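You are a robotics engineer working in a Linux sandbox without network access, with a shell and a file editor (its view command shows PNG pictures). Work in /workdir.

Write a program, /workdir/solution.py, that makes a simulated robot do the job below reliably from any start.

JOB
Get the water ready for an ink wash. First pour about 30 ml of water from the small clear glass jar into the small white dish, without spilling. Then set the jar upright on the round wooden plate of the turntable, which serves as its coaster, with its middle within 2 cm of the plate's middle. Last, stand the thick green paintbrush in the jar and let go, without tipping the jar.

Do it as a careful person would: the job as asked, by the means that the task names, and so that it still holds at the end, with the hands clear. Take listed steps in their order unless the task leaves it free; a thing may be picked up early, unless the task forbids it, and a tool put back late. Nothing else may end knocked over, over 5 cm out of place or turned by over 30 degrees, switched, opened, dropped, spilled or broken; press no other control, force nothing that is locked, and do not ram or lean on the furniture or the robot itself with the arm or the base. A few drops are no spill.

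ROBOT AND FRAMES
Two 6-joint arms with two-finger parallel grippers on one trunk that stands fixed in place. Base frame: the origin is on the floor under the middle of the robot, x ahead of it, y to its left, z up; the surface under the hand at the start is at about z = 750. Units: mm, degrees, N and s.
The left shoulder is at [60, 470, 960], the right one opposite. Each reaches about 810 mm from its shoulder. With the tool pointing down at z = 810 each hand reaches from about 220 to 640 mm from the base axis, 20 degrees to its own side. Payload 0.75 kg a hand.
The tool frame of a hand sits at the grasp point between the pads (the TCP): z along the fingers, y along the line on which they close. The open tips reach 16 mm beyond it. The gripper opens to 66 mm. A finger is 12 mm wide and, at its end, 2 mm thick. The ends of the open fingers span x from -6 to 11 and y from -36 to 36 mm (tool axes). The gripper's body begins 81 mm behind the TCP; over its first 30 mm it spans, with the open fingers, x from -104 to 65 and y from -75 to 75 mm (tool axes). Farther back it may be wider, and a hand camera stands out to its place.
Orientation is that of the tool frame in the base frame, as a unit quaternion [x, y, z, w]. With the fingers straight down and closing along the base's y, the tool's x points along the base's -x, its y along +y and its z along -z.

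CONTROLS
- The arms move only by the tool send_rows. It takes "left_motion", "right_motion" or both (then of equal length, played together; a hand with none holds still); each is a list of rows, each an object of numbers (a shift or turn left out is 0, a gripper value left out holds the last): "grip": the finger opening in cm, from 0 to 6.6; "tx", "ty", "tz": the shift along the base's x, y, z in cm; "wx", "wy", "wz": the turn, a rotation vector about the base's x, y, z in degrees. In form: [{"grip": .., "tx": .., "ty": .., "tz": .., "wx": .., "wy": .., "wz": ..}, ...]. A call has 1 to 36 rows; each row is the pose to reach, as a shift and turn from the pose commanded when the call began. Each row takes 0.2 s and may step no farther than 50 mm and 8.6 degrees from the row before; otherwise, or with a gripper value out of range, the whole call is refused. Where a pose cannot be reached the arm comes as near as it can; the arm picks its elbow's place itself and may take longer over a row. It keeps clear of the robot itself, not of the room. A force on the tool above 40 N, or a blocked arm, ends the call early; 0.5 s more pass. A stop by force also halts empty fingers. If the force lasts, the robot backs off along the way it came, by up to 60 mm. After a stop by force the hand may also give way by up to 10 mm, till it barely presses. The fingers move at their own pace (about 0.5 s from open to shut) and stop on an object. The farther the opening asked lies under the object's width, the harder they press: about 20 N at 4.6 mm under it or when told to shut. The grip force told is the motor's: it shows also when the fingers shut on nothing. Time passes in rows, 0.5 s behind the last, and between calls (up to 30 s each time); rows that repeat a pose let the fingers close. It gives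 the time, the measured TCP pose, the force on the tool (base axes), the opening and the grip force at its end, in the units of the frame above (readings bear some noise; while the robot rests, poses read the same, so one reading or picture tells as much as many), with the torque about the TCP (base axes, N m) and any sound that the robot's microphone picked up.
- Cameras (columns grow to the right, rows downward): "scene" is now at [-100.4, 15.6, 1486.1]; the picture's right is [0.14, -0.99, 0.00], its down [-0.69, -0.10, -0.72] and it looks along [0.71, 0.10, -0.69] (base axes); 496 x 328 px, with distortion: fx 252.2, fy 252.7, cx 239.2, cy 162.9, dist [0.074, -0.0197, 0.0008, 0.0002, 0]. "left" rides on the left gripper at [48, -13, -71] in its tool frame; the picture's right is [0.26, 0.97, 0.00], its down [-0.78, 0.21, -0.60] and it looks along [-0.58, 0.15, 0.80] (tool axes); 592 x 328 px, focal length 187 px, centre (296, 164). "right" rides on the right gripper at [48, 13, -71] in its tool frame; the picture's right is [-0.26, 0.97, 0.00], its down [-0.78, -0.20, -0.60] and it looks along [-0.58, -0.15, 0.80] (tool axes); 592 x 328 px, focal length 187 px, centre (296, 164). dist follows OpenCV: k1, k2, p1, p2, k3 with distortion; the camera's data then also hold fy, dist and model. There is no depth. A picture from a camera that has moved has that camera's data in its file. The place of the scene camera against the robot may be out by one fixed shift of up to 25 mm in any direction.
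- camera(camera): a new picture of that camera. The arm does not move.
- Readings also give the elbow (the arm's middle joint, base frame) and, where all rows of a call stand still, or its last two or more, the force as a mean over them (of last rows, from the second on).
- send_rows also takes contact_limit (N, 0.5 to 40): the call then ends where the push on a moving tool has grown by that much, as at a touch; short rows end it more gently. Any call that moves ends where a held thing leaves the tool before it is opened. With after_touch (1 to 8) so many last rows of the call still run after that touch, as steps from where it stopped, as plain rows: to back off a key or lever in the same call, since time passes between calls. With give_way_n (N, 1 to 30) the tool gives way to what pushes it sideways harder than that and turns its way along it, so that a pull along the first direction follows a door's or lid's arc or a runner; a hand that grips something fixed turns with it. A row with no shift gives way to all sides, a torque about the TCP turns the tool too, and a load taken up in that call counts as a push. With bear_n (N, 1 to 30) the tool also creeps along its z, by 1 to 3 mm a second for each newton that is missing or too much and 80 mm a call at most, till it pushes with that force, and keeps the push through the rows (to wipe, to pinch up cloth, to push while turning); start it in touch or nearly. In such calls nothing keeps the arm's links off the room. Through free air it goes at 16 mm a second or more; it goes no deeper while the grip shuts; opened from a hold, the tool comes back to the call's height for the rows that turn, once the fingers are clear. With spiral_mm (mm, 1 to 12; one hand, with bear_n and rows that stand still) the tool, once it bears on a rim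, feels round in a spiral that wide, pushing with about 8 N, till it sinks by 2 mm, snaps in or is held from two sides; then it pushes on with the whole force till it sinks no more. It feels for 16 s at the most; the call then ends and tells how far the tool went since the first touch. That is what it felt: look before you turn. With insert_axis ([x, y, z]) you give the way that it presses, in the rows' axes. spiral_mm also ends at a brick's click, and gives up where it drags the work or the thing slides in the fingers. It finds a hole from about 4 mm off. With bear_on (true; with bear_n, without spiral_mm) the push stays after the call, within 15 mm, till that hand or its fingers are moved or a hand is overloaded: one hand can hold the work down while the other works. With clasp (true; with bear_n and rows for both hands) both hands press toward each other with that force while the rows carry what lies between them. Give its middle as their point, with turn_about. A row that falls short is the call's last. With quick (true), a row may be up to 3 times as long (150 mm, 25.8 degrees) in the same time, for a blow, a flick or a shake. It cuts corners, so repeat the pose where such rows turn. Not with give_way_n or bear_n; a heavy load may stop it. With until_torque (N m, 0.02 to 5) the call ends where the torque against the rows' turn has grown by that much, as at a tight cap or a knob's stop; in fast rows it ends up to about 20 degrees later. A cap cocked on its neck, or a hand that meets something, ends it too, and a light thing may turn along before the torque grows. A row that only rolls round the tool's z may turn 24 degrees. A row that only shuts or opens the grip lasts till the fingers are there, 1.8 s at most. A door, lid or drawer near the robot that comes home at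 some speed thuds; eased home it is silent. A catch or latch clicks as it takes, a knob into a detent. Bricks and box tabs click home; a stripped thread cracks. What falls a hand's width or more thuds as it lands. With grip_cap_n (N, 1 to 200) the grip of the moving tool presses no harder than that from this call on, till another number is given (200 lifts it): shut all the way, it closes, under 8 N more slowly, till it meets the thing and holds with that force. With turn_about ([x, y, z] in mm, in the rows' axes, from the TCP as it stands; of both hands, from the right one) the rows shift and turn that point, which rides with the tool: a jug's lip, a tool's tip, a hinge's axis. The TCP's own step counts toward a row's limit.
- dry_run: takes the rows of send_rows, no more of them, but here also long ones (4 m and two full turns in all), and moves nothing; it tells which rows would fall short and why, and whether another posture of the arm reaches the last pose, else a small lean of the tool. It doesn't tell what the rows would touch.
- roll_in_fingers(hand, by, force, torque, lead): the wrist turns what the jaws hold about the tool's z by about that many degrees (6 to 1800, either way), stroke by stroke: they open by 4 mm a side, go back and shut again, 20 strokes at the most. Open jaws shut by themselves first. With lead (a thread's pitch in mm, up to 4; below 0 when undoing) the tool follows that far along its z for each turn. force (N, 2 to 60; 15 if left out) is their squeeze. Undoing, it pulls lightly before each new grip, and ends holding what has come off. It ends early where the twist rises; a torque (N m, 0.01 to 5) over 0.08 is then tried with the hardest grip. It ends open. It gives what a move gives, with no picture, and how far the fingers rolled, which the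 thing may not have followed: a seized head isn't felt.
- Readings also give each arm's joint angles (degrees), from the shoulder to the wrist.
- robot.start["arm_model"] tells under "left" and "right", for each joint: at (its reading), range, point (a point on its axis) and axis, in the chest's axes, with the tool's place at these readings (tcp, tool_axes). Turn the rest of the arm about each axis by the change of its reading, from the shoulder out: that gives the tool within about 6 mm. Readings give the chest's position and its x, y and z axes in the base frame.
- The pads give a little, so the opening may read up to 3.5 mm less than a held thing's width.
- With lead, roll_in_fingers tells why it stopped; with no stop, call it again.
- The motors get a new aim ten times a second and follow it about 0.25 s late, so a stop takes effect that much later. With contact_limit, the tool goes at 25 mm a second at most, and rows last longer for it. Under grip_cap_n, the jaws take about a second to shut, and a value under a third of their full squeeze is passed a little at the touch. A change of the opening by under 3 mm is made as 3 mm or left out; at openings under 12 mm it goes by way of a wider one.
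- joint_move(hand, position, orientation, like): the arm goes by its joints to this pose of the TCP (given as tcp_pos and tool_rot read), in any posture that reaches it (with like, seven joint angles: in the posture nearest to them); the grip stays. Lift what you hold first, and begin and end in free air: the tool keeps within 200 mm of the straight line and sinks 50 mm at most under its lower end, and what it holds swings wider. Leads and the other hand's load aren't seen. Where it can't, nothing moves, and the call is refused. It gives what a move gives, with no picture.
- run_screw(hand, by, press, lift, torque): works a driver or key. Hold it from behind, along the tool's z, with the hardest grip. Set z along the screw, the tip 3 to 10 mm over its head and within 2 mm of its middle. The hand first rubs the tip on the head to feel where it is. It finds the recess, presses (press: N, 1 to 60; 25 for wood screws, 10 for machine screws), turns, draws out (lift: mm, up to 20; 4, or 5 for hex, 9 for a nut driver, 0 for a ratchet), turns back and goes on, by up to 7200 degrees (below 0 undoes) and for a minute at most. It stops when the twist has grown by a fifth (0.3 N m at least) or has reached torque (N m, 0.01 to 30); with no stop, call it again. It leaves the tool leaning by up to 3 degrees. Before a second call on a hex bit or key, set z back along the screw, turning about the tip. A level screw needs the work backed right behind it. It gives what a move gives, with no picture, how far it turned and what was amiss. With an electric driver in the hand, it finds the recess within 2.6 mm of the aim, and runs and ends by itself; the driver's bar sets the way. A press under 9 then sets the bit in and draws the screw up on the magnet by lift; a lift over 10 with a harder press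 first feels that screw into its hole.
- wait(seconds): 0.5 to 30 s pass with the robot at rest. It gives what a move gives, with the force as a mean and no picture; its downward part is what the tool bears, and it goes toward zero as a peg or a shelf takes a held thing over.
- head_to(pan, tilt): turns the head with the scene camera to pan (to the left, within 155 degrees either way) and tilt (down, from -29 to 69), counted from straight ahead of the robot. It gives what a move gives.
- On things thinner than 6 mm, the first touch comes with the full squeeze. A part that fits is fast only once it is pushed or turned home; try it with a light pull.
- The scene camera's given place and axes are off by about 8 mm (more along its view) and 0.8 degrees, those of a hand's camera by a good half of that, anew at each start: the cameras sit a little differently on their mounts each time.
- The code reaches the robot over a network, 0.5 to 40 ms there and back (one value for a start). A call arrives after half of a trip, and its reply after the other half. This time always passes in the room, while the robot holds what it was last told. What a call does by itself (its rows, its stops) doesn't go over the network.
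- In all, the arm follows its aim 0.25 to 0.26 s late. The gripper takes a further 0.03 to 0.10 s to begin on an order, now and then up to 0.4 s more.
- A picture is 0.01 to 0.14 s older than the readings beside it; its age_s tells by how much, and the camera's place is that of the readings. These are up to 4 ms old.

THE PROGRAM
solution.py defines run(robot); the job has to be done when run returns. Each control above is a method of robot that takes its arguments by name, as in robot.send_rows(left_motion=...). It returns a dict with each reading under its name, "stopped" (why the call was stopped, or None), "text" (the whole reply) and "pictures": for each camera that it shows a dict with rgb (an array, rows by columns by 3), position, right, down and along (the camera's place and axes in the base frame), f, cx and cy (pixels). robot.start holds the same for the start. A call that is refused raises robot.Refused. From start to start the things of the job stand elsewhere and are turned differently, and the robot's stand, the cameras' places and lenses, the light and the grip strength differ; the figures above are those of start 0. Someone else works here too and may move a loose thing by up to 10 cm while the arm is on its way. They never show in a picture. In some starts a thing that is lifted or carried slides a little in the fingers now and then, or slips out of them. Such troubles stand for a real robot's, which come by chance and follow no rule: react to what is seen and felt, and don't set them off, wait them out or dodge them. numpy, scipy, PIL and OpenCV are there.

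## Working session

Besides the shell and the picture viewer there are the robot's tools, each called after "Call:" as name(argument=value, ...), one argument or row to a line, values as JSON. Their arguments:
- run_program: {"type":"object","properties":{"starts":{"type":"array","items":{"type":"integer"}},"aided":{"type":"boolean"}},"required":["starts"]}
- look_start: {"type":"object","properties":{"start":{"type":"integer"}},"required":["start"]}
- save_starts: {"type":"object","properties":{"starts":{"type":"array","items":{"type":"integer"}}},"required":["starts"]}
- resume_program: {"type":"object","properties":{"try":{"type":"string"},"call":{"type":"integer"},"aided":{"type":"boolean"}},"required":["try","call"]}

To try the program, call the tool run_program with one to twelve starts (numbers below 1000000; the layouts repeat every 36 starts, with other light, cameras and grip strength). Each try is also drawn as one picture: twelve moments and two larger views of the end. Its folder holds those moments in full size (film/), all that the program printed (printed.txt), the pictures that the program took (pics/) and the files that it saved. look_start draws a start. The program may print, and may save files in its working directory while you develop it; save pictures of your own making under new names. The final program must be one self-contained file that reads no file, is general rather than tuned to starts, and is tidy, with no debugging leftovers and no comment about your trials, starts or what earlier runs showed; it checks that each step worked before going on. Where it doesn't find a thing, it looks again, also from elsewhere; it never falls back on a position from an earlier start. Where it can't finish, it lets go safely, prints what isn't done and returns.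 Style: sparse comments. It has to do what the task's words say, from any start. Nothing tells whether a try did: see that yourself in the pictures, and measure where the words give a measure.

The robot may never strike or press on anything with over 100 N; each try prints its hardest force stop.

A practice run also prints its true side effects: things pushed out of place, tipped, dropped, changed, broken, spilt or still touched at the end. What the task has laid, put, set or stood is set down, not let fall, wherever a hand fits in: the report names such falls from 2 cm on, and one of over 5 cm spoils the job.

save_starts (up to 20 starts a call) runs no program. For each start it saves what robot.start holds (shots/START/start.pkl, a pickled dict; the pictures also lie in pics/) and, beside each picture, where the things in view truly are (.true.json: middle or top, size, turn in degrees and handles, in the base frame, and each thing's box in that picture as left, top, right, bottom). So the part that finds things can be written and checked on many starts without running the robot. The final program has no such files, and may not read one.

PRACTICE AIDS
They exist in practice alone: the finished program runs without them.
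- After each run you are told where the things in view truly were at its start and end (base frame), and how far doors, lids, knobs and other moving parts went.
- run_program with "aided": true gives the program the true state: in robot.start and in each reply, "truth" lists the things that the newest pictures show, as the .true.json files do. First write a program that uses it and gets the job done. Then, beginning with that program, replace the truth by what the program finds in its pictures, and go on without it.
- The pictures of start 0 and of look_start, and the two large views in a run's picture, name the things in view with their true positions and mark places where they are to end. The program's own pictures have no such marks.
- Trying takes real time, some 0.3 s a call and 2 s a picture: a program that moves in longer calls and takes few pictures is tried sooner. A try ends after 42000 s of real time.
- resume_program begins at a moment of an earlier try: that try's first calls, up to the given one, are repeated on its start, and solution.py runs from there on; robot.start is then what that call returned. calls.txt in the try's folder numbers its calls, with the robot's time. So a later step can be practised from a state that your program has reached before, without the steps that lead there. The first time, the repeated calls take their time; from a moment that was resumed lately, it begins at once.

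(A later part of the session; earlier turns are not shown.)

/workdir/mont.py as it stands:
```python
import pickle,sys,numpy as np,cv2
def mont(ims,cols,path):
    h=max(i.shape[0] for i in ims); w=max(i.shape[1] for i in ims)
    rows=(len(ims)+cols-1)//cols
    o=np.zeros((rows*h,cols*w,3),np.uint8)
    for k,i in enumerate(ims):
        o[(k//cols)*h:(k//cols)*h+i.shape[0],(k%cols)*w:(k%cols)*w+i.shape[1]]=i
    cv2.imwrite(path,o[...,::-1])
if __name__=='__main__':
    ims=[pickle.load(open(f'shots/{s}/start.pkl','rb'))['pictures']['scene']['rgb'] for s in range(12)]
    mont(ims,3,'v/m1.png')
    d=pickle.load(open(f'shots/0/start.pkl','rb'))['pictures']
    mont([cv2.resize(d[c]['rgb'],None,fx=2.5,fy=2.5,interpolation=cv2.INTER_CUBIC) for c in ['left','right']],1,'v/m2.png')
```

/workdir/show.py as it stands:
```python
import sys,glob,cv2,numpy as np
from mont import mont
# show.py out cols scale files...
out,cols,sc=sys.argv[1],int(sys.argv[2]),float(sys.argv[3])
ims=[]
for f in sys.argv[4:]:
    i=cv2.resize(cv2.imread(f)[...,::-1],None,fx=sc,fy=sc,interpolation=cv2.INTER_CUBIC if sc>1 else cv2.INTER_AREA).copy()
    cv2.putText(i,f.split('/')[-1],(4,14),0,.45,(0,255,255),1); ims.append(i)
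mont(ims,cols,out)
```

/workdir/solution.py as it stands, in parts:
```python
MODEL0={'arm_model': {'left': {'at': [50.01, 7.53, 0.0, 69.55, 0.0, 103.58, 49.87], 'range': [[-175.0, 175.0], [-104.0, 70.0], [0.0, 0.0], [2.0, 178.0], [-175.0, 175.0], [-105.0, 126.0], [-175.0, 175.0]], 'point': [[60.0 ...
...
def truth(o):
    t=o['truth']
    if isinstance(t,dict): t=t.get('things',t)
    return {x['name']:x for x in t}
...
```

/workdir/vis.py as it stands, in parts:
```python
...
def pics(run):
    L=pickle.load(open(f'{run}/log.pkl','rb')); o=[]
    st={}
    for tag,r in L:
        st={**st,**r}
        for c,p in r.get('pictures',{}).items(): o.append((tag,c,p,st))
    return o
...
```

View /workdir/v/a.png

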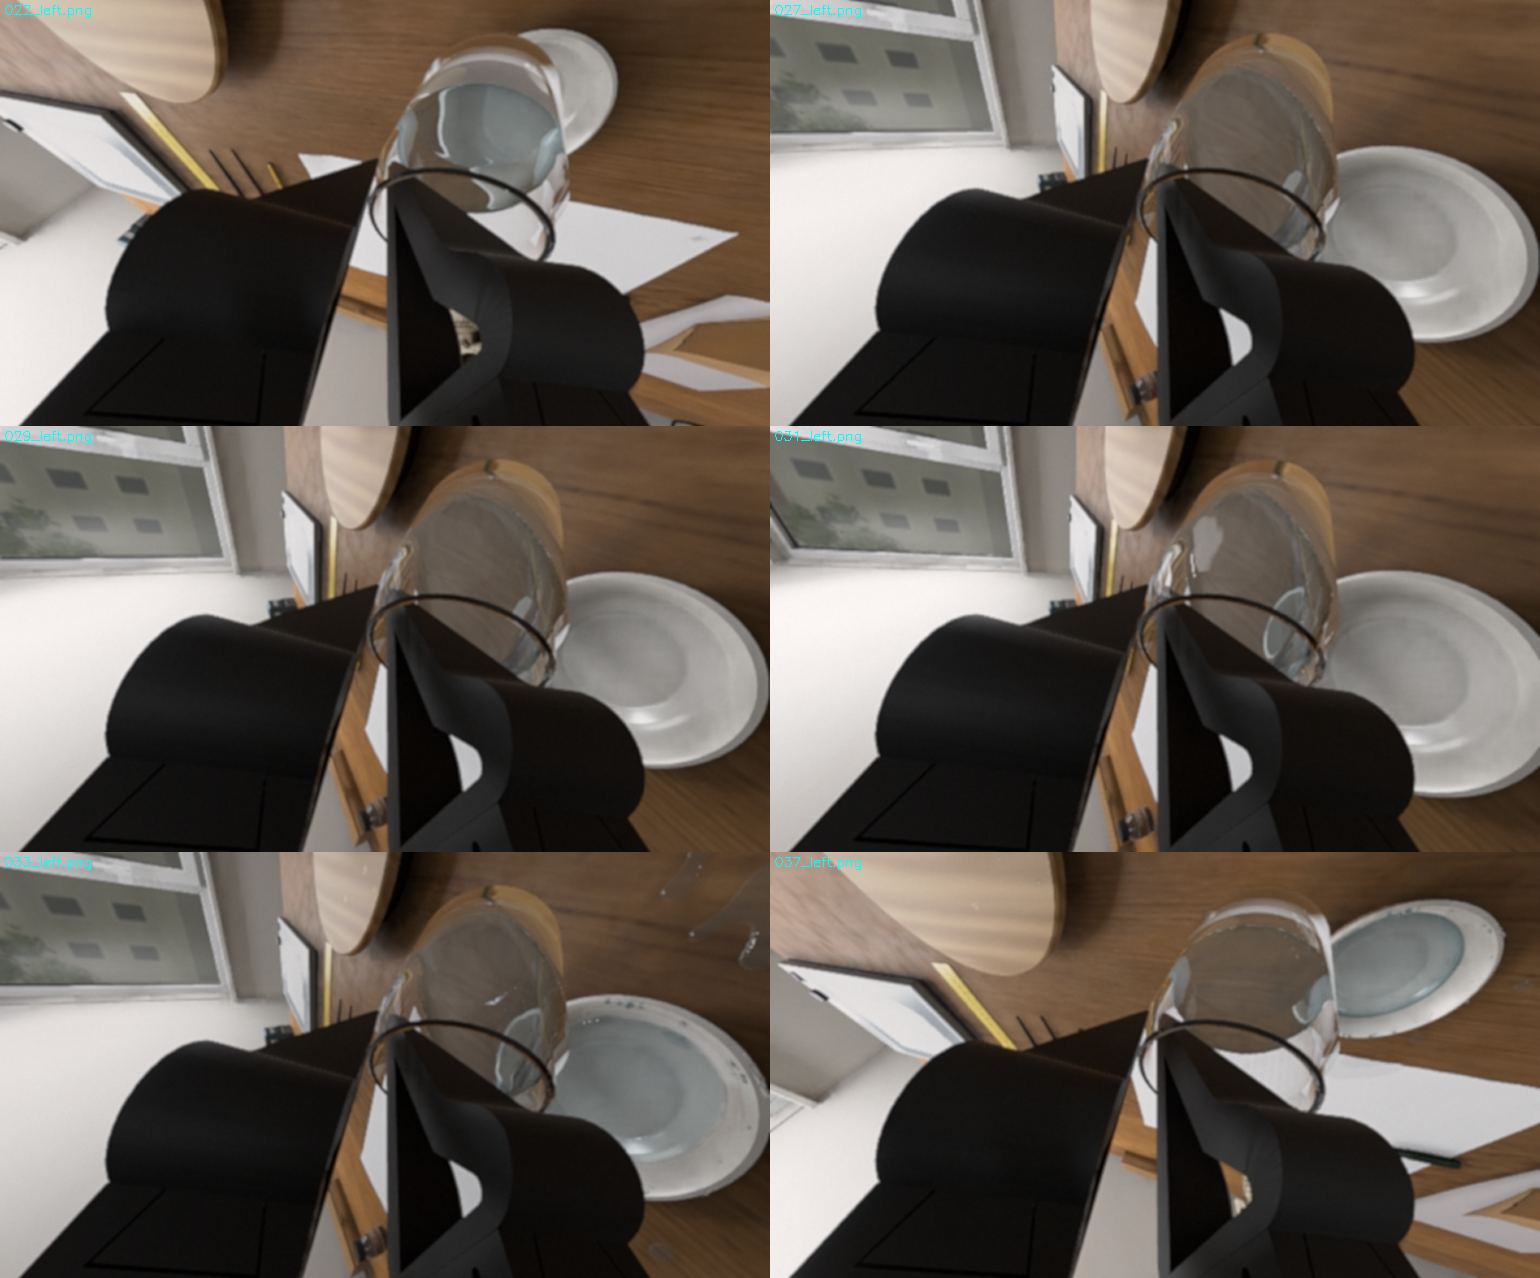

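```bash
mkdir -p /workdir/p && cd /workdir && cat > p/a_arm.py <<'EOF'
"""Pour water from the jar into the dish, set the jar on the turntable, stand the brush in it.

Lengths are in mm, angles in degrees, volumes in ml.
"""
import cv2
import numpy as np
from scipy.optimize import least_squares
from scipy.spatial.transform import Rotation

UP = np.array([0.0, 0.0, 1.0])
TABLE = 750.0


class Failed(Exception):
    pass


def vec(*values):
    return np.array(values, float)


def norm(v):
    return float(np.linalg.norm(v))


def unit(v):
    return np.asarray(v, float) / norm(v)


def flat(v):
    return vec(v[0], v[1], 0)


def sin(angle):
    return np.sin(np.radians(angle))


def cos(angle):
    return np.cos(np.radians(angle))


def turn(rotvec):
    return Rotation.from_rotvec(np.radians(rotvec)).as_matrix()


def rotvec(matrix):
    return np.degrees(Rotation.from_matrix(matrix).as_rotvec())


def swing(a, b):
    """Rotation vector of the shortest turn from direction a to direction b."""
    axis = np.cross(a, b)
    return axis / (norm(axis) + 1e-12) * np.degrees(np.arctan2(norm(axis), a @ b))


def axes(z, x):
    z = unit(z)
    x = unit(x - z * (x @ z))
    return np.stack([x, np.cross(z, x), z], 1)


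class Arm:
    JOINTS = [0, 1, 3, 4, 5, 6]
    # How far friction holds each joint behind its command.
    LAG = vec(0.15, 1.25, 0.6, 0.25, 0.25, 0.25)

    def __init__(self, robot, name, readings):
        self.robot, self.name, self.readings = robot, name, readings
        self.side = 1 if name == "left" else -1
        model, chest = robot.start["arm_model"][name], vec(*robot.start["chest position"])
        self.zero, self.limits, points, spins = (
            np.array(model[key], float)[self.JOINTS] for key in ("at", "range", "point", "axis"))
        self.points = points + chest
        self.spins = spins / np.linalg.norm(spins, axis=1)[:, None]
        self.tool = model["tcp"] + chest, turn(rotvec(np.transpose(model["tool_axes"])))
        self.shoulder = chest + vec(60, 470 * self.side, 0)
        self.heading = np.zeros(6)
        self.mount = np.zeros(6)

    def read(self, key):
        return np.array(self.readings[f"{self.name}_{key}"], float)

    def pose(self):
        return self.read("tcp_pos"), Rotation.from_quat(self.read("tool_rot")).as_matrix()

    def width(self):
        return float(self.read("gripper_width"))

    def forward(self, joints):
        R, t, points, spins = np.eye(3), np.zeros(3), [], []
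        for point, spin, step in zip(self.points, self.spins, turn(self.spins * (joints - self.zero)[:, None])):
            points.append(R @ point + t)
            spins.append(R @ spin)
            R, t = R @ step, t + R @ (point - step @ point)
        return R @ self.tool[0] + t, R @ self.tool[1], np.array(points), np.array(spins)

    def inverse(self, p, R, joints=None):
        joints = self.read("joint angles")[self.JOINTS] if joints is None else joints
        for _ in range(80):
            at, S, points, spins = self.forward(joints)
            miss = np.r_[p - at, 200 * np.radians(rotvec(R @ S.T))]
            if norm(miss) < 0.05:
                break
            J = np.r_[np.cross(spins, at - points).T, 200 * spins.T]
            step = np.degrees(J.T @ np.linalg.solve(J @ J.T + 25 * np.eye(6), miss))
            joints = np.clip(joints + step * min(1, 15 / np.abs(step).max()), *self.limits.T)
        return joints, norm(miss)

    def reaches(self, p, R):
        return 170 < norm(p - 200 * R[:, 2] - self.shoulder) < 592

    def follow(self, poses, grip=None, **options):
        """Play the poses, one a row, with each joint led by its lag. True if nothing stopped it."""
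        joints = rest = self.inverse(*self.pose())[0]
        p0, R0 = self.forward(joints + self.heading * self.LAG)[:2]
        rows = [np.zeros(6)]
        for p, R in poses:
            joints = self.inverse(p, R, joints)[0]
            moves = np.abs(joints - rest) > 0.08
            self.heading = np.where(moves, np.sign(joints - rest), self.heading)
            rest = np.where(moves, joints, rest)
            p, R = self.forward(joints + self.heading * self.LAG)[:2]
            row = np.r_[p - p0, rotvec(R @ R0.T)]
            size = max(norm(row[:3] - rows[-1][:3]) / 48, norm(rotvec(turn(row[3:]) @ turn(-rows[-1][3:]))) / 8.3)
            rows += list(np.linspace(rows[-1], row, int(size) + 2)[1:])
        motion = [dict(zip(("tx", "ty", "tz", "wx", "wy", "wz"), map(float, row / vec(10, 10, 10, 1, 1, 1))))
                  for row in rows[1:]]
        if grip is not None:
            motion[0]["grip"] = grip / 10
        reply = self.robot.send_rows(**{f"{self.name}_motion": motion}, **options)
        self.readings.update(reply)
        if reply["stopped"]:
            self.heading = np.zeros(6)
        return not reply["stopped"]

    def move(self, p=None, R=None, grip=None, step=35, spin=6, hold=0, about=np.zeros(3), **options):
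        """Carry the tool point `about` along a straight line, by `step` mm and `spin` degrees a row."""
        p0, R0 = self.pose()
        p, R = p0 if p is None else p, R0 if R is None else R
        twist = rotvec(R @ R0.T)
        count = int(max(norm(p - p0) / step, norm(twist) / spin)) + 1
        poses = []
        for part in np.r_[np.arange(1, count + 1) / count, np.ones(hold)]:
            S = turn(twist * part) @ R0
            poses.append(((1 - part) * (p0 + R0 @ about) + part * (p + R @ about) - S @ about, S))
        return all(self.follow(poses[i:i + 24], grip, **options) for i in range(0, len(poses), 24))

    def outward(self, point):
        return unit(flat(point - self.shoulder))

    def leaning(self, point, lean):
        """Tool axes for fingers that point down and, by `lean`, away from the shoulder."""
        out = self.outward(point)
        return axes(out * sin(lean) - UP * cos(lean), -out)

    def viewpoint(self, point, distance, lean=15):
        """A pose that shows the point in the part of the picture which the fingers leave free."""
        for lean in range(lean, 76, 5):
            R = self.leaning(point, lean)
            p = point - R @ (vec(48, -13 * self.side, -71) + distance * unit([-0.22, 0.05 * self.side, 1]))
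            if self.reaches(p, R):
                break
        return p, R

    def picture(self):
        return self.robot.camera(camera=self.name)["pictures"][self.name]["rgb"]

EOF
cat > p/z_spy.py <<'EOF'

import pickle as _pickle, traceback as _tb
np.set_printoptions(precision=1,suppress=True,linewidth=200)
class Spy:
    def __init__(s,r):
        s._r=r; s.start=dict(r.start); s.Refused=r.Refused; s.log=[('start',{},r.start)]; s.truth={}; s._t(r.start); s.tag=''
        if 'arm_model' not in s.start:
            s.start['arm_model']=MODEL0['arm_model']; s.start['chest position']=MODEL0['chest position']
    def _t(s,o):
        t=o.get('truth')
        if t:
            if isinstance(t,dict): t=t.get('things',t)
            for x in t:
                if x['name']=='ink brush' and x['size'][0]<12: continue
                s.truth[x['name']]=x
    def __getattr__(s,n):
        f=getattr(s._r,n)
        def g(**k):
            o=f(**k); s.log.append((n,dict(k,tag=s.tag),o)); s._t(o)
            if o.get('stopped'): print('   STOP',len(s.log)-1,o['stopped'])
            ex=[x for x in o['text'].split('\n') if not x.startswith(('left','right','chest','head','time','stops so','stopped'))]
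            if ex and n!='camera': print('   TXT',len(s.log)-1,ex)
            return o
        return g
    def note(s,k,v): s.log.append(('note',{'tag':k},v))
_run=run
def run(robot):
    s=Spy(robot)
    try: _run(s)
    except Exception: _tb.print_exc(file=__import__('sys').stdout)
    finally: _pickle.dump(s.log,open('log.pkl','wb'))
EOF
cat > p/x_data1.py <<'EOF'
def run(robot):
    rd=dict(robot.start); L,Rt=Arm(robot,'left',rd),Arm(robot,'right',rd)
    def look(a,p,d,tag,grip=None,lean=15):
        robot.tag=tag; P,R=a.viewpoint(vec(*p),d,lean); a.move(P,R,grip); a.picture()
        q,S=a.pose(); print(tag,q,q-P,rotvec(S@R.T),a.read('joint angles'))
    Rt.move(vec(330,-350,1060),Rt.leaning(vec(330,-350,0),15))
    for p in [(400,290,800),(480,170,800),(570,40,800)]: look(L,p,320,'scan')
    T=robot.truth; jar=flat(T['water jar']['centre'])+UP*838; dish=flat(T['mixing dish']['centre'])+UP*779
    look(L,dish,200,'dish')
    look(L,jar,230,'jar',50,20)
    look(L,jar,170,'jar',40,30)
    R=L.leaning(jar,30); l=np.cross(UP,L.outward(jar)); robot.tag='pre'
    L.move(jar-l*30-R[:,2]*45,R,30); L.picture()
    pl=flat(T['turntable plate']['centre'])+UP*795
    look(L,pl,280,'plate',12,30)
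    L.move(vec(330,350,1060),L.leaning(vec(330,350,0),15),66)
    for p in [(400,-330,756),(500,-200,756)]: look(Rt,p,330,'rscan')
    br=vec(*T['ink brush']['centre'])
    look(Rt,br,230,'brush',45,5)
    robot.tag='pre'; Rt.move(br+vec(30,0,70),axes(-UP,vec(-1,0,0)),30); Rt.picture()
    look(Rt,pl,250,'plate',12,20)
    look(Rt,jar,250,'jar',20,20)
EOF
cat p/a_arm.py p/x_data1.py p/z_spy.py > solution.py; python3 -c "import solution"
```

```text
(no output)
```

Call:
run_program(
  starts=[2,5,10,19,26,33],
  aided=true,
)

```text
start 2: the program ran to its end; ended at 26 s after 30 calls; force stops 0; side effects: none; picture: runs/011_start2/film.png
truly, at the start (base frame, mm): water jar middle [408.0, 38.0, 794.0], turned 32.0 degrees; mixing dish middle [510.0, 286.0, 765.0], turned -79.0 degrees; turntable top [470.0, -100.0, 795.0], turned -90.0 degrees; ink brush middle [470.0, -250.0, 756.0], turned -90.0 degrees; turntable plate middle [470.0, -100.0, 788.0], turned to -0.0 degrees (shut 0.0, open 360.0)
truly, at the end (base frame, mm): water jar middle [408.0, 38.0, 794.0], turned 32.0 degrees; mixing dish middle [510.0, 286.0, 765.0], turned -79.0 degrees; turntable top [470.0, -100.0, 795.0], turned -90.0 degrees; ink brush middle [470.0, -250.0, 756.0], turned -90.0 degrees; turntable plate middle [470.0, -100.0, 788.0], turned to -0.0 degrees (shut 0.0, open 360.0)
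truly, parts that move: turntable plate turns from 0 (shut) to 360 (open) degrees: -0 at the start, -0 to -0 on the way, -0 at the end
scan [ 322.6  327.4 1031.7] [-3.4  1.2  4.1] [-0.6  0.7 -0.2] [ 27.9 -20.5   0.  117.6   1.   68.3  -0.4]
scan [ 414.1  218.3 1019.9] [ 2.7  2.5 -7.7] [ 0.4  0.4 -0.1] [35.5  5.3  0.  92.3 -0.1 68.  -0.2]
scan [ 492.4  103.9 1015.2] [ 2.   0.2 -4.3] [ 0.4  0.2 -0.1] [40.3 29.6  0.  58.2 -0.2 72.7  0.1]
dish [481.5 296.5 906.9] [-4.5 -2.8  6.7] [-0.6 -0.3  0.1] [ 22.2  14.9   0.  101.9   0.6  47.8  -0.3]
jar [376.6  81.  978.1] [ 0.9  0.  -3.5] [ 0.3 -0.2  0.1] [51.  16.2  0.  86.4 -0.4 57.5 -0.1]
jar [386.5  72.6 924.3] [-1.7  2.5 -1.6] [ 0.2  0.4 -0.1] [50.4 17.2  0.  98.6  0.9 34.6 -1.5]
plate [404.1 -11.2 961.1] [-0.2 -1.4 -2.9] [ 0.1 -0.  -0. ] [54.5 29.1  0.  72.2 -0.2 48.9  0.3]
rscan [ 319.9 -361.3  989.6] [ 1.5 -1.  -2.9] [-0.7  1.  -0.1] [ 23.1 -21.7   0.  126.6  -0.6  61.4   1. ]
rscan [ 424.7 -244.1  986.3] [ 0.4 -1.2 -6.2] [0.  0.2 0.1] [31.7  5.4  0.  98.9  0.1 61.   0. ]
brush [ 455.2 -256.9  908.5] [-2.7  1.6 -0.2] [-0.1  0.   0.5] [28.3 19.2  0.  93.6  0.  62.2 -0.3]
plate [ 426.5 -143.7  958.5] [3.8 0.1 3. ] [0.6 0.5 0.2] [41.3 15.1  0.  91.9  1.3 53.  -1.5]
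jar [374.5 -15.3 994.3] [ 2.2  0.3 -4.2] [-0.2  0.  -0.3] [55.4 26.2  0.  67.7 -0.1 66.4  0.1]

start 5: the program ran to its end; ended at 27 s after 30 calls; force stops 0; side effects: none; picture: runs/011_start5/film.png
truly, at the start (base frame, mm): water jar middle [629.0, 137.0, 794.0], turned 9.0 degrees; mixing dish middle [528.0, 305.0, 765.0], turned 106.0 degrees; turntable top [520.0, -100.0, 795.0], turned -90.0 degrees; ink brush middle [520.0, -250.0, 756.0], turned -90.0 degrees; turntable plate middle [520.0, -100.0, 788.0], turned to -0.0 degrees (shut 0.0, open 360.0)
truly, at the end (base frame, mm): water jar middle [629.0, 137.0, 794.0], turned 9.0 degrees; mixing dish middle [528.0, 305.0, 765.0], turned 106.0 degrees; turntable top [520.0, -100.0, 795.0], turned -90.0 degrees; ink brush middle [520.0, -250.0, 756.0], turned -90.0 degrees; turntable plate middle [520.0, -100.0, 788.0], turned to -0.0 degrees (shut 0.0, open 360.0); graphite pencil middle [816.0, -73.0, 754.0], turned -2.0 degrees; dip pen middle [815.0, -127.0, 754.0], turned 95.0 degrees; drawing sheet middle [850.0, 196.0, 750.0], its own corners [[702.0, 401.0, 750.0], [700.0, -10.0, 758.0], [998.0, -10.0, 754.0], [998.0, 410.0, 754.0]], 100% lying open; ink brush middle [825.0, -184.0, 754.0], turned -95.0 degrees; ruler middle [810.0, -255.0, 751.0], turned 2.0 degrees
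truly, parts that move: turntable plate turns from 0 (shut) to 360 (open) degrees: -0 at the start, -0 to -0 on the way, -0 at the end
scan [ 324.4  326.3 1032.2] [-1.6  0.   4.6] [-0.6  0.3 -0.1] [ 28.2 -20.3   0.  117.4   0.6  68.    0.1]
scan [ 412.5  218.9 1017.9] [ 1.1  3.1 -9.7] [ 0.5  0.5 -0.2] [35.5  5.2  0.  92.9 -0.2 67.6 -0.3]
scan [ 491.2  103.3 1014. ] [ 0.8 -0.4 -5.5] [0.2 0.3 0.4] [40.5 29.4  0.  58.7 -0.3 72.3  0.8]
dish [499.6 314.2 907.2] [-3.8 -2.9  7. ] [-0.3 -0.2 -0.4] [19.3 16.8  0.  98.9  0.6 49.1 -0.7]
jar [586.4 168.1 973.5] [ 2.9  2.4 -8.1] [0.5 0.3 0.3] [29.9 40.6  0.  46.9 -0.3 73.1 -0.2]
jar [597.3 157.7 923.4] [-1.8 -2.3 -2.5] [-0.   0.7 -0.2] [30.  37.6  0.  64.6  0.8 48.4 -0.9]
plate [451.9 -16.  963.6] [ 2.5 -2.4 -0.4] [-0.   0.2 -0.1] [51.  36.5  0.  59.   0.3 54.7 -0.1]
rscan [ 319.3 -361.3  986.5] [ 0.9 -1.1 -6. ] [-0.9  0.9 -0.3] [ 23.2 -21.7   0.  127.2  -0.7  60.7   1.3]
rscan [ 426.  -243.5  988.8] [ 1.8 -0.7 -3.7] [ 0.4  0.6 -0.1] [31.5  5.5  0.  98.1  0.7 61.6 -0.2]
brush [ 505.3 -257.6  904.5] [-2.2  0.4 -4.2] [-0.3 -0.2  0.2] [25.6 27.5  0.  80.9 -0.4 66.5 -0.1]
plate [ 475.8 -142.4  958.1] [ 5.5 -1.4  2.6] [0.6 0.7 0.1] [37.8 22.4  0.  80.9  1.5 56.9 -1.6]
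jar [542.5  44.5 944.7] [ -0.7   0.1 -11.5] [-0.7  0.2 -0.2] [47.  49.3  0.  45.1 -0.7 41.2  0.4]

start 10: the program ran to its end; ended at 26 s after 30 calls; force stops 0; side effects: none; picture: runs/011_start10/film.png
truly, at the start (base frame, mm): water jar middle [492.0, 65.0, 794.0], turned 95.0 degrees; mixing dish middle [506.0, 271.0, 765.0], turned -126.0 degrees; turntable top [470.0, -150.0, 795.0], turned -90.0 degrees; ink brush middle [470.0, -300.0, 756.0], turned -90.0 degrees; turntable plate middle [470.0, -150.0, 788.0], turned to -0.0 degrees (shut 0.0, open 360.0)
truly, at the end (base frame, mm): water jar middle [492.0, 65.0, 794.0], turned 95.0 degrees; mixing dish middle [506.0, 271.0, 765.0], turned -126.0 degrees; turntable top [470.0, -150.0, 795.0], turned -90.0 degrees; ink brush middle [470.0, -300.0, 756.0], turned -90.0 degrees; turntable plate middle [470.0, -150.0, 788.0], turned to -0.0 degrees (shut 0.0, open 360.0); graphite pencil middle [766.0, -123.0, 754.0], turned -2.0 degrees; dip pen middle [765.0, -177.0, 754.0], turned 95.0 degrees; drawing sheet middle [800.0, 146.0, 750.0], its own corners [[652.0, 351.0, 750.0], [650.0, -59.0, 758.0], [948.0, -60.0, 754.0], [948.0, 360.0, 754.0]], 100% lying open
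truly, parts that move: turntable plate turns from 0 (shut) to 360 (open) degrees: -0 at the start, -0 to -0 on the way, -0 at the end
scan [ 325.1  324.2 1033.8] [-0.9 -2.   6.2] [-0.9  0.4 -0.2] [ 28.2 -20.1   0.  116.9   1.   68.2   0. ]
scan [ 411.  221. 1017.] [ -0.4   5.3 -10.6] [ 0.7  0.7 -0.2] [35.4  4.9  0.  93.3 -0.2 67.8 -0.3]
scan [ 491.6  102.4 1014.8] [ 1.2 -1.3 -4.7] [0.2 0.3 0.5] [40.5 29.7  0.  58.  -0.3 72.8  0.8]
dish [478.9 283.  907.1] [-3.6 -2.   6.9] [-0.4 -0.5 -0.5] [ 24.   15.3   0.  101.2   0.3  47.9  -0.7]
jar [457.1 105.3 977. ] [ 3.1  2.3 -4.6] [ 0.7  0.  -0. ] [42.7 23.9  0.  74.7 -0.4 62.  -0.4]
jar [465.3  95.7 921.9] [-2.6  1.7 -4. ] [0.  0.7 0.1] [42.5 23.9  0.  88.4  1.1 38.3 -1.1]
plate [409.1 -59.3 958.3] [ 1.2 -2.  -5.7] [-0.1  0.2  0.1] [56.5 39.   0.  55.6  0.1 55.4  0.2]
rscan [ 319.4 -363.7  989.2] [ 1.  -3.4 -3.3] [-0.5  0.6 -0.2] [ 22.4 -22.3   0.  127.2  -0.3  60.9   0.3]
rscan [ 425.4 -239.3  988.7] [ 1.2  3.6 -3.8] [-0.1  0.   0.2] [32.3  5.8  0.  97.9 -0.1 61.5  0.6]
brush [ 457.1 -307.9  910.4] [ 0.  -0.6  1.7] [-0.  -0.2  0.5] [22.2 15.6  0.  98.8 -0.1 60.5 -0.8]
plate [ 420.7 -191.5  955.6] [ 1.  -1.2  0.1] [ 0.4  0.3 -0.1] [ 37.4   9.    0.  101.2   0.7  49.8  -0.8]
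jar [448.7   4.3 985.1] [ 5.2  0.6 -7.2] [-0.4 -0.1  0. ] [50.7 37.4  0.  51.7 -0.1 66.1 -0.4]

start 19: the program ran to its end; ended at 29 s after 30 calls; force stops 0; side effects: none; picture: runs/011_start19/film.png
truly, at the start (base frame, mm): water jar middle [582.0, 249.0, 794.0], turned 117.0 degrees; mixing dish middle [545.0, 396.0, 765.0], turned 152.0 degrees; turntable top [520.0, -50.0, 795.0], turned -90.0 degrees; ink brush middle [520.0, -200.0, 756.0], turned -90.0 degrees; turntable plate middle [520.0, -50.0, 788.0], turned to -0.0 degrees (shut 0.0, open 360.0)
truly, at the end (base frame, mm): water jar middle [582.0, 249.0, 794.0], turned 117.0 degrees; mixing dish middle [545.0, 396.0, 765.0], turned 152.0 degrees; turntable top [520.0, -50.0, 795.0], turned -90.0 degrees; ink brush middle [520.0, -200.0, 756.0], turned -90.0 degrees; turntable plate middle [520.0, -50.0, 788.0], turned to -0.0 degrees (shut 0.0, open 360.0); graphite pencil middle [816.0, -23.0, 754.0], turned -2.0 degrees; drawing sheet middle [850.0, 246.0, 750.0], its own corners [[702.0, 451.0, 750.0], [700.0, 41.0, 758.0], [998.0, 40.0, 754.0], [998.0, 460.0, 754.0]], 100% lying open; dip pen middle [815.0, -77.0, 754.0], turned 95.0 degrees
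truly, parts that move: turntable plate turns from 0 (shut) to 360 (open) degrees: -0 at the start, -0 to -0 on the way, -0 at the end
scan [ 324.5  327.5 1027.8] [-1.5  1.3  0.2] [-0.5  0.4 -0.2] [ 27.8 -20.2   0.  118.1   0.8  67.3  -0.4]
scan [ 411.3  215.9 1020.6] [-0.1  0.1 -7. ] [0.6 0.5 0.1] [36.1  5.3  0.  92.2 -0.4 68.3  0.8]
scan [ 489.9  103.4 1013.9] [-0.5 -0.3 -5.6] [ 0.1  0.6 -0.1] [40.3 29.3  0.  58.9  0.3 72.4  0.1]
dish [515.3 405.7 903.2] [-3.3  2.4  3. ] [ 0.4 -0.1 -0.5] [  8.1  16.    0.  100.8  -0.1  48.1  -1.1]
jar [536.8 270.9 981. ] [ 3.6 -0.7 -0.6] [-0.6  0.2  1.2] [22.5 18.9  0.  81.9  0.5 59.1  0.5]
jar [547.2 266.7 924.9] [-2.2 -1.2 -1. ] [ 0.5  0.1 -0.6] [22.6 19.5  0.  95.1  0.3 35.7 -1.3]
plate [449.2  34.4 959.8] [ 3.6  1.3 -4.2] [-0.3  0.1 -0.1] [48.1 27.4  0.  75.3  0.6 47.1 -0.7]
rscan [ 319.4 -358.9  989.8] [ 1.   1.3 -2.7] [-0.7  0.9 -0.3] [ 23.6 -21.7   0.  126.6  -0.7  61.3   1.7]
rscan [ 424.9 -242.2  988.4] [ 0.7  0.6 -4.1] [0.  0.1 0.3] [31.9  5.4  0.  98.4  0.  61.3  0.1]
brush [ 505.5 -209.3  905.9] [-2.7 -0.3 -2.8] [-0.   0.2  0. ] [30.3 32.1  0.  72.9  0.2 70.2 -0.2]
plate [477.5 -93.8 952.7] [ 4.6  0.2 -2.8] [ 0.5  1.1 -0.1] [41.6 29.5  0.  70.3  1.4 60.7 -1. ]
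jar [498.3 130.7 928.3] [ 0.8 -0.6 -4.2] [-0.2 -0.6  0.5] [53.8 55.9  0.  41.1  0.3 27.8 -1.2]

start 26: the program ran to its end; ended at 28 s after 30 calls; force stops 0; side effects: none; picture: runs/011_start26/film.png
truly, at the start (base frame, mm): water jar middle [573.0, 146.0, 794.0], turned 165.0 degrees; mixing dish middle [371.0, 346.0, 765.0], turned -139.0 degrees; turntable top [470.0, -50.0, 795.0], turned -90.0 degrees; ink brush middle [470.0, -200.0, 756.0], turned -90.0 degrees; turntable plate middle [470.0, -50.0, 788.0], turned to -0.0 degrees (shut 0.0, open 360.0)
truly, at the end (base frame, mm): water jar middle [573.0, 146.0, 794.0], turned 165.0 degrees; mixing dish middle [371.0, 346.0, 765.0], turned -139.0 degrees; turntable top [470.0, -50.0, 795.0], turned -90.0 degrees; ink brush middle [470.0, -200.0, 756.0], turned -90.0 degrees; turntable plate middle [470.0, -50.0, 788.0], turned to -0.0 degrees (shut 0.0, open 360.0); graphite pencil middle [766.0, -23.0, 754.0], turned -2.0 degrees; dip pen middle [765.0, -77.0, 754.0], turned 95.0 degrees; ink brush middle [775.0, -134.0, 754.0], turned -95.0 degrees; drawing sheet middle [800.0, 246.0, 750.0], its own corners [[652.0, 451.0, 750.0], [650.0, 40.0, 758.0], [948.0, 40.0, 754.0], [948.0, 460.0, 754.0]], 100% lying open; ruler middle [760.0, -205.0, 751.0], turned 2.0 degrees
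truly, parts that move: turntable plate turns from 0 (shut) to 360 (open) degrees: -0 at the start, -0 to -0 on the way, -0 at the end
scan [ 324.8  326.1 1029.8] [-1.2 -0.1  2.2] [-0.7  0.3  0. ] [ 28.1 -20.2   0.  117.8   0.7  67.4   0. ]
scan [ 412.4  215.9 1021. ] [ 1.   0.1 -6.6] [ 0.8  0.6 -0.2] [35.9  5.6  0.  91.6 -0.3 68.9  0.2]
scan [ 488.6  103.7 1015.7] [-1.8  0.  -3.8] [-0.1  0.6  0.1] [40.4 28.8  0.  59.4  0.4 72.1  0.3]
dish [345.7 358.8 911.6] [-1.2 -0.3 11.4] [-0.4 -1.3 -0.1] [ 21.2 -11.6   0.  134.4   0.2  40.8  -0.9]
jar [530.6 177.  969. ] [  2.1   0.8 -12.6] [0.6 1.  0. ] [31.8 27.8  0.  69.7  0.2 63.7 -0.5]
jar [542.5 171.2 924.3] [-1.4  1.2 -1.6] [ 0.3  0.5 -0.1] [31.7 26.7  0.  83.4  0.5 40.6 -1. ]
plate [401.8  34.7 966.2] [ 1.4 -2.5  2.2] [-0.4  0.2  0.1] [51.8 21.2  0.  84.2  0.3 44.6  0. ]
rscan [ 319.7 -359.9  990.2] [ 1.3  0.4 -2.3] [-0.7  0.8  0.1] [ 23.3 -21.9   0.  126.6  -0.5  61.3   0.8]
rscan [ 425.3 -242.3  988. ] [ 1.1  0.6 -4.5] [ 0.2 -0.   0.2] [31.9  5.4  0.  98.6  0.1 61.1  0.1]
brush [ 457.7 -210.7  908.3] [-1.  -1.1 -0.4] [ 0.   0.1 -0.1] [33.  23.8  0.  86.2  0.1 65.  -0.2]
plate [426.6 -97.5 951.7] [ 1.  -0.8 -3.8] [-0.1  1.4 -0.1] [45.1 22.   0.  82.6  1.2 56.5 -0.9]
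jar [504.4  60.  964.5] [ 4.7  3.2 -2.3] [ 0.4 -0.6  0.2] [50.  47.5  0.  43.   0.  48.8 -0.5]

start 33: the program ran to its end; ended at 28 s after 30 calls; force stops 0; side effects: none; picture: runs/011_start33/film.png
truly, at the start (base frame, mm): water jar middle [322.0, 125.0, 794.0], turned 87.0 degrees; mixing dish middle [431.0, 242.0, 765.0], turned -82.0 degrees; turntable top [420.0, -150.0, 795.0], turned -90.0 degrees; ink brush middle [420.0, -300.0, 756.0], turned -90.0 degrees; turntable plate middle [420.0, -150.0, 788.0], turned to -0.0 degrees (shut 0.0, open 360.0)
truly, at the end (base frame, mm): water jar middle [322.0, 125.0, 794.0], turned 87.0 degrees; mixing dish middle [431.0, 242.0, 765.0], turned -82.0 degrees; turntable top [420.0, -150.0, 795.0], turned -90.0 degrees; ink brush middle [420.0, -300.0, 756.0], turned -90.0 degrees; turntable plate middle [420.0, -150.0, 788.0], turned to -0.0 degrees (shut 0.0, open 360.0)
truly, parts that move: turntable plate turns from 0 (shut) to 360 (open) degrees: -0 at the start, -0 to -0 on the way, -0 at the end
scan [ 323.1  326.4 1032.5] [-2.9  0.1  4.9] [-0.7  0.5 -0.3] [ 28.  -20.5   0.  117.5   1.   68.2  -0.3]
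scan [ 413.6  219.2 1018. ] [ 2.2  3.4 -9.6] [0.5 0.9 0.1] [35.3  5.5  0.  92.3  0.1 68.2 -0.1]
scan [ 490.8  101.  1013.6] [ 0.4 -2.7 -5.9] [0.5 0.1 0.1] [40.7 29.8  0.  58.1 -0.5 72.6  0.6]
dish [406.9 259.1 911.9] [-2.6  0.1 11.7] [-0.6 -0.8 -0.1] [ 31.2   6.    0.  113.7   0.5  44.4  -0.9]
jar [295.  172.2 981.8] [4.1 3.3 0.2] [-0.1  0.3  0.4] [ 51.4  -6.2   0.  114.7   0.8  51.6  -1.3]
jar [298.8 157.3 920.8] [-4.3 -0.4 -5.1] [ 0.9  0.6 -0.7] [ 52.4  -2.3   0.  126.    0.9  27.5  -1.7]
plate [361.3 -55.  955.1] [-2.1 -1.1 -8.9] [ 0.5  0.3 -0.1] [60.2 32.5  0.  67.4 -0.1 50.7  0.3]
rscan [ 317.4 -361.3  990. ] [-1.  -1.1 -2.5] [-0.4  0.8  0.1] [ 23.1 -22.4   0.  127.1  -0.3  61.3   0.7]
rscan [ 425.4 -242.5  988.2] [ 1.2  0.3 -4.3] [ 0.3  0.1 -0.3] [31.9  5.4  0.  98.6  0.1 61.   0.6]
brush [ 405.  -304.9  909.1] [-2.4  3.   0.4] [-0.2 -0.1  0.4] [ 25.7   7.9   0.  110.1  -0.2  57.    0. ]
plate [ 374.5 -194.4  955.4] [ 2.1 -1.  -0.1] [ 0.6  0.5 -0.2] [ 40.8   2.5   0.  109.9   1.4  47.7  -1.3]
jar [298.2  67.  988.3] [  1.4   1.3 -10.2] [-0.4  0.3  0.4] [66.  34.9  0.  54.1  0.3 71.5 -0.8]
```

```bash
cd /workdir && python3 show.py v/a.png 4 0.7 $(ls runs/011_start5/pics/0[0-9][0-9]_*.png | grep -v 000_) runs/011_start33/pics/00[357]_left.png runs/011_start33/pics/01[15]_left.png runs/011_start33/pics/024_right.png
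```

```text
[ WARN:0@0.121] global loadsave.cpp:275 findDecoder imread_('runs/011_start33/pics/024_right.png'): can't open/read file: check file path/integrity
Traceback (most recent call last):
  File "/workdir/show.py", line 7, in <module>
    i=cv2.resize(cv2.imread(f)[...,::-1],None,fx=sc,fy=sc,interpolation=cv2.INTER_CUBIC if sc>1 else cv2.INTER_AREA).copy()
                 ~~~~~~~~~~~~~^^^^^^^^^^
TypeError: 'NoneType' object is not subscriptable
```

View /workdir/v/a.png

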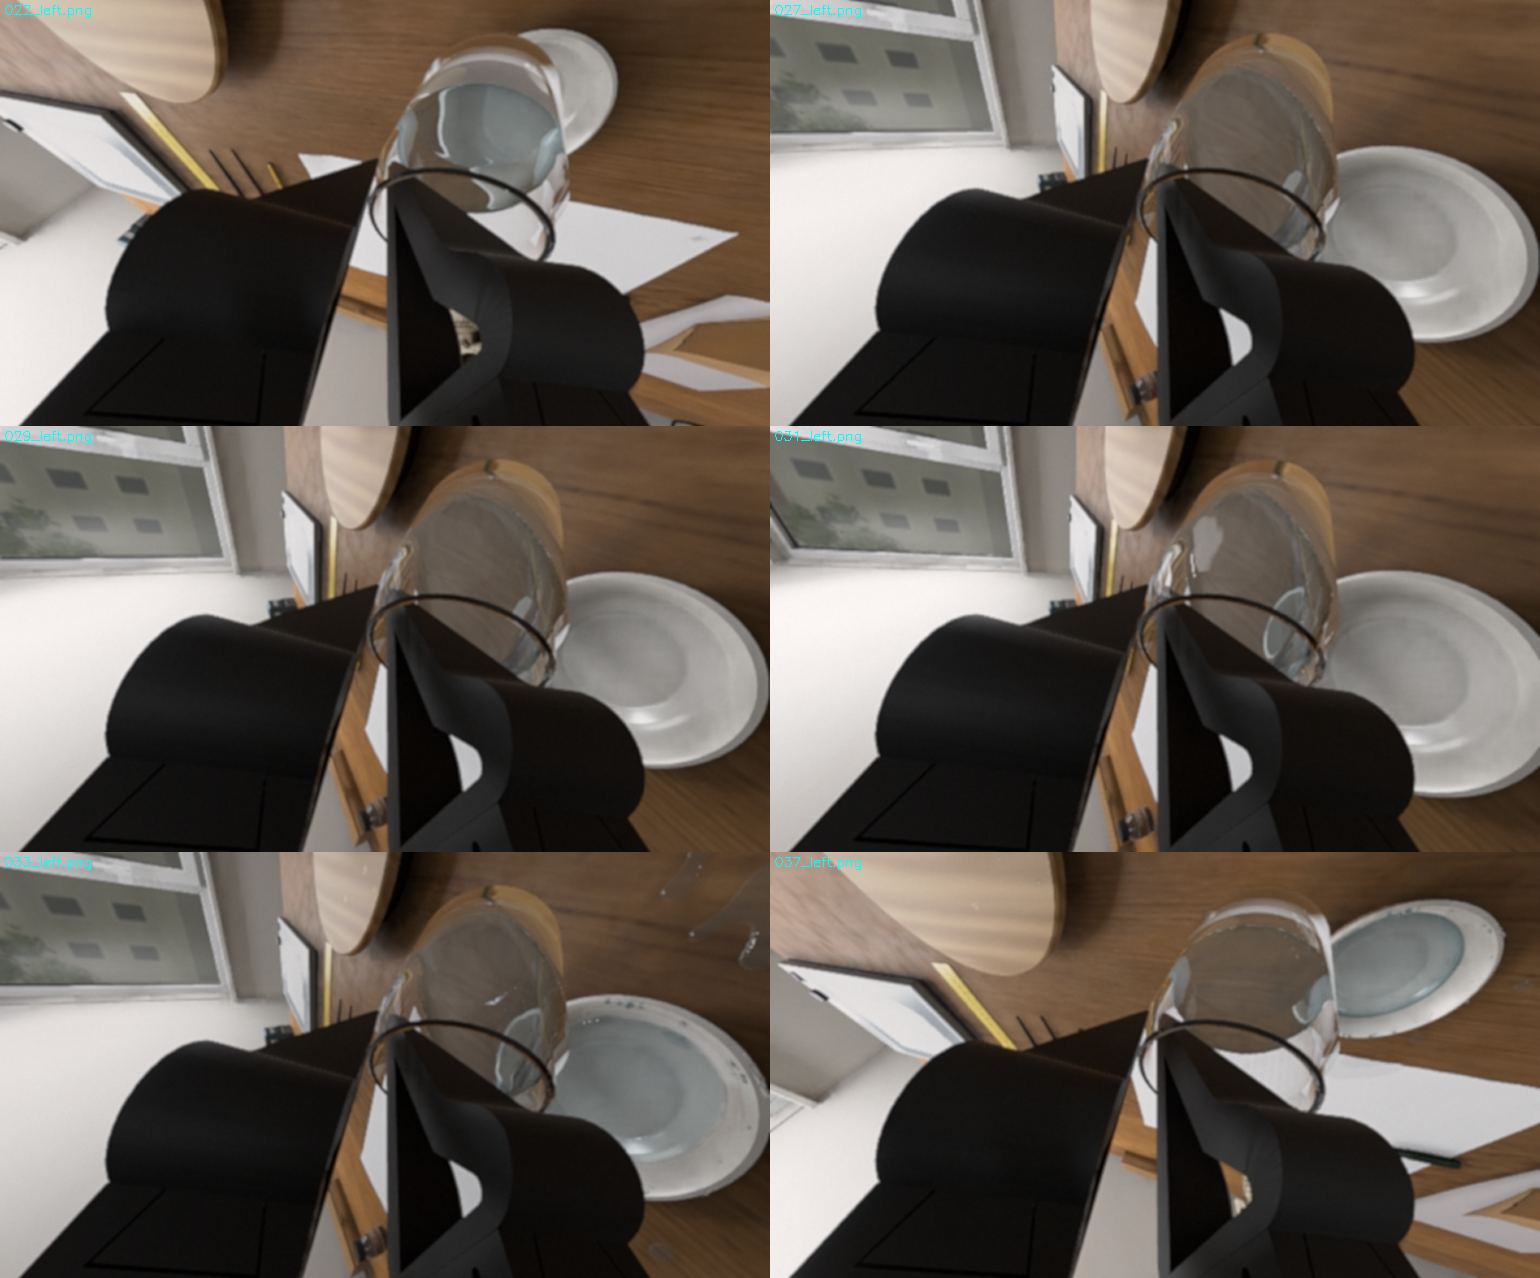

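```bash
cd /workdir && python3 show.py v/a.png 4 0.7 $(ls runs/011_start5/pics/0[0-9][0-9]_*.png | grep -v 000_) runs/011_start33/pics/0{05,11,15}_left.png runs/011_start19/pics/0{05,11,15}_left.png && echo ok
```

```text
[ WARN:0@0.105] global loadsave.cpp:275 findDecoder imread_('runs/011_start33/pics/005_left.png'): can't open/read file: check file path/integrity
Traceback (most recent call last):
  File "/workdir/show.py", line 7, in <module>
    i=cv2.resize(cv2.imread(f)[...,::-1],None,fx=sc,fy=sc,interpolation=cv2.INTER_CUBIC if sc>1 else cv2.INTER_AREA).copy()
                 ~~~~~~~~~~~~~^^^^^^^^^^
TypeError: 'NoneType' object is not subscriptable
```

View /workdir/v/a.png

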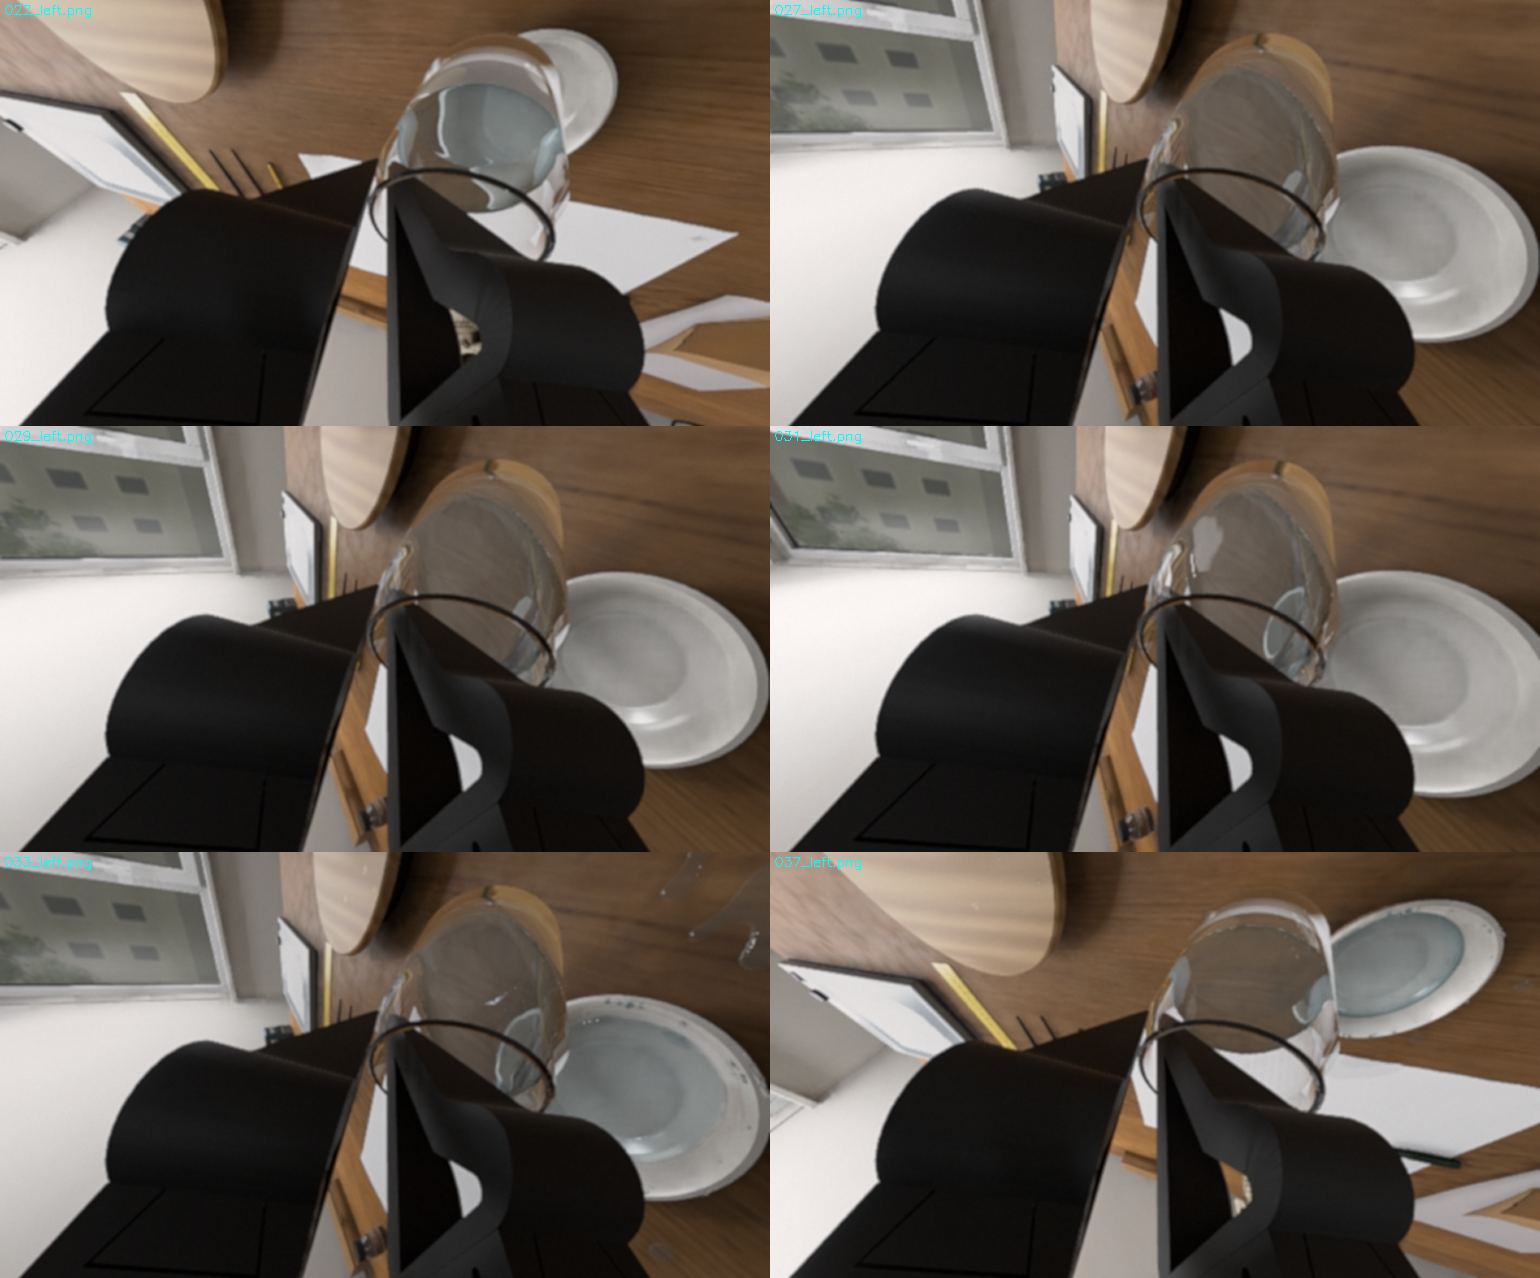

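```bash
cd /workdir && rm v/a.png; cat > dev.py <<'EOF'
import pickle,glob,sys,types,importlib,numpy as np,cv2
from mont import mont
np.set_printoptions(precision=1,suppress=True,linewidth=220)
def code(*parts):
    m=types.ModuleType('sol'); exec(compile(''.join(open(f'p/{p}.py').read() for p in parts),'sol','exec'),m.__dict__); return m
class Rec: pass
def load(run):
    L=pickle.load(open(f'{run}/log.pkl','rb')); st={}; T={}; out=[]
    start=L[0][2]
    for i,(n,k,o) in enumerate(L):
        if n=='note': continue
        st={**st,**o}
        t=o.get('truth')
        if t:
            if isinstance(t,dict): t=t.get('things',t)
            T={**T,**{x['name']:x for x in t if not(x['name']=='ink brush' and x['size'][0]<12)}}
        if n=='camera':
            r=Rec(); r.i=i; r.tag=k['tag']; r.cam=k['camera']; r.pic=o['pictures'][r.cam]; r.rgb=r.pic['rgb']; r.st=st; r.T=T; r.run=run; r.start=start; r.name=f"{run.split('/')[-1]}:{i}:{r.tag}"; out.append(r)
    return out
def notes(run): return [(k['tag'],o) for n,k,o in pickle.load(open(f'{run}/log.pkl','rb')) if n=='note']
def runs(*pats): return sorted([r for p in pats for r in glob.glob(f'runs/{p}*') if glob.glob(r+'/log.pkl')],key=lambda r:(r[5:8],int(r.split('start')[1])))
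def sheet(items,cols,sc=1,box=None,path='v/a.png'):
    ims=[]
    for im,label in items:
        if box: im=im[box[1]:box[3],box[0]:box[2]]
        im=cv2.resize(np.ascontiguousarray(im).astype(np.uint8),None,fx=sc,fy=sc,interpolation=cv2.INTER_CUBIC if sc>1 else cv2.INTER_AREA)
        cv2.putText(im,label,(3,12),0,.4,(0,255,255),1); ims.append(im)
    mont(ims,cols,path)
def arm_of(S,r):
    rob=types.SimpleNamespace(start=r.start if 'arm_model' in r.start else pickle.load(open('shots/0/start.pkl','rb')))
    return S.Arm(rob,r.cam,dict(r.st))
EOF
python3 -c "
from dev import *
R=load('runs/011_start5'); R2=load('runs/011_start33'); R3=load('runs/011_start19')
sheet([(r.rgb,r.name) for r in R+[R2[k] for k in (1,5,6)]+[R3[k] for k in (1,5,6)]],4,.7)"; ls v/a.png
```

```text
v/a.png
```

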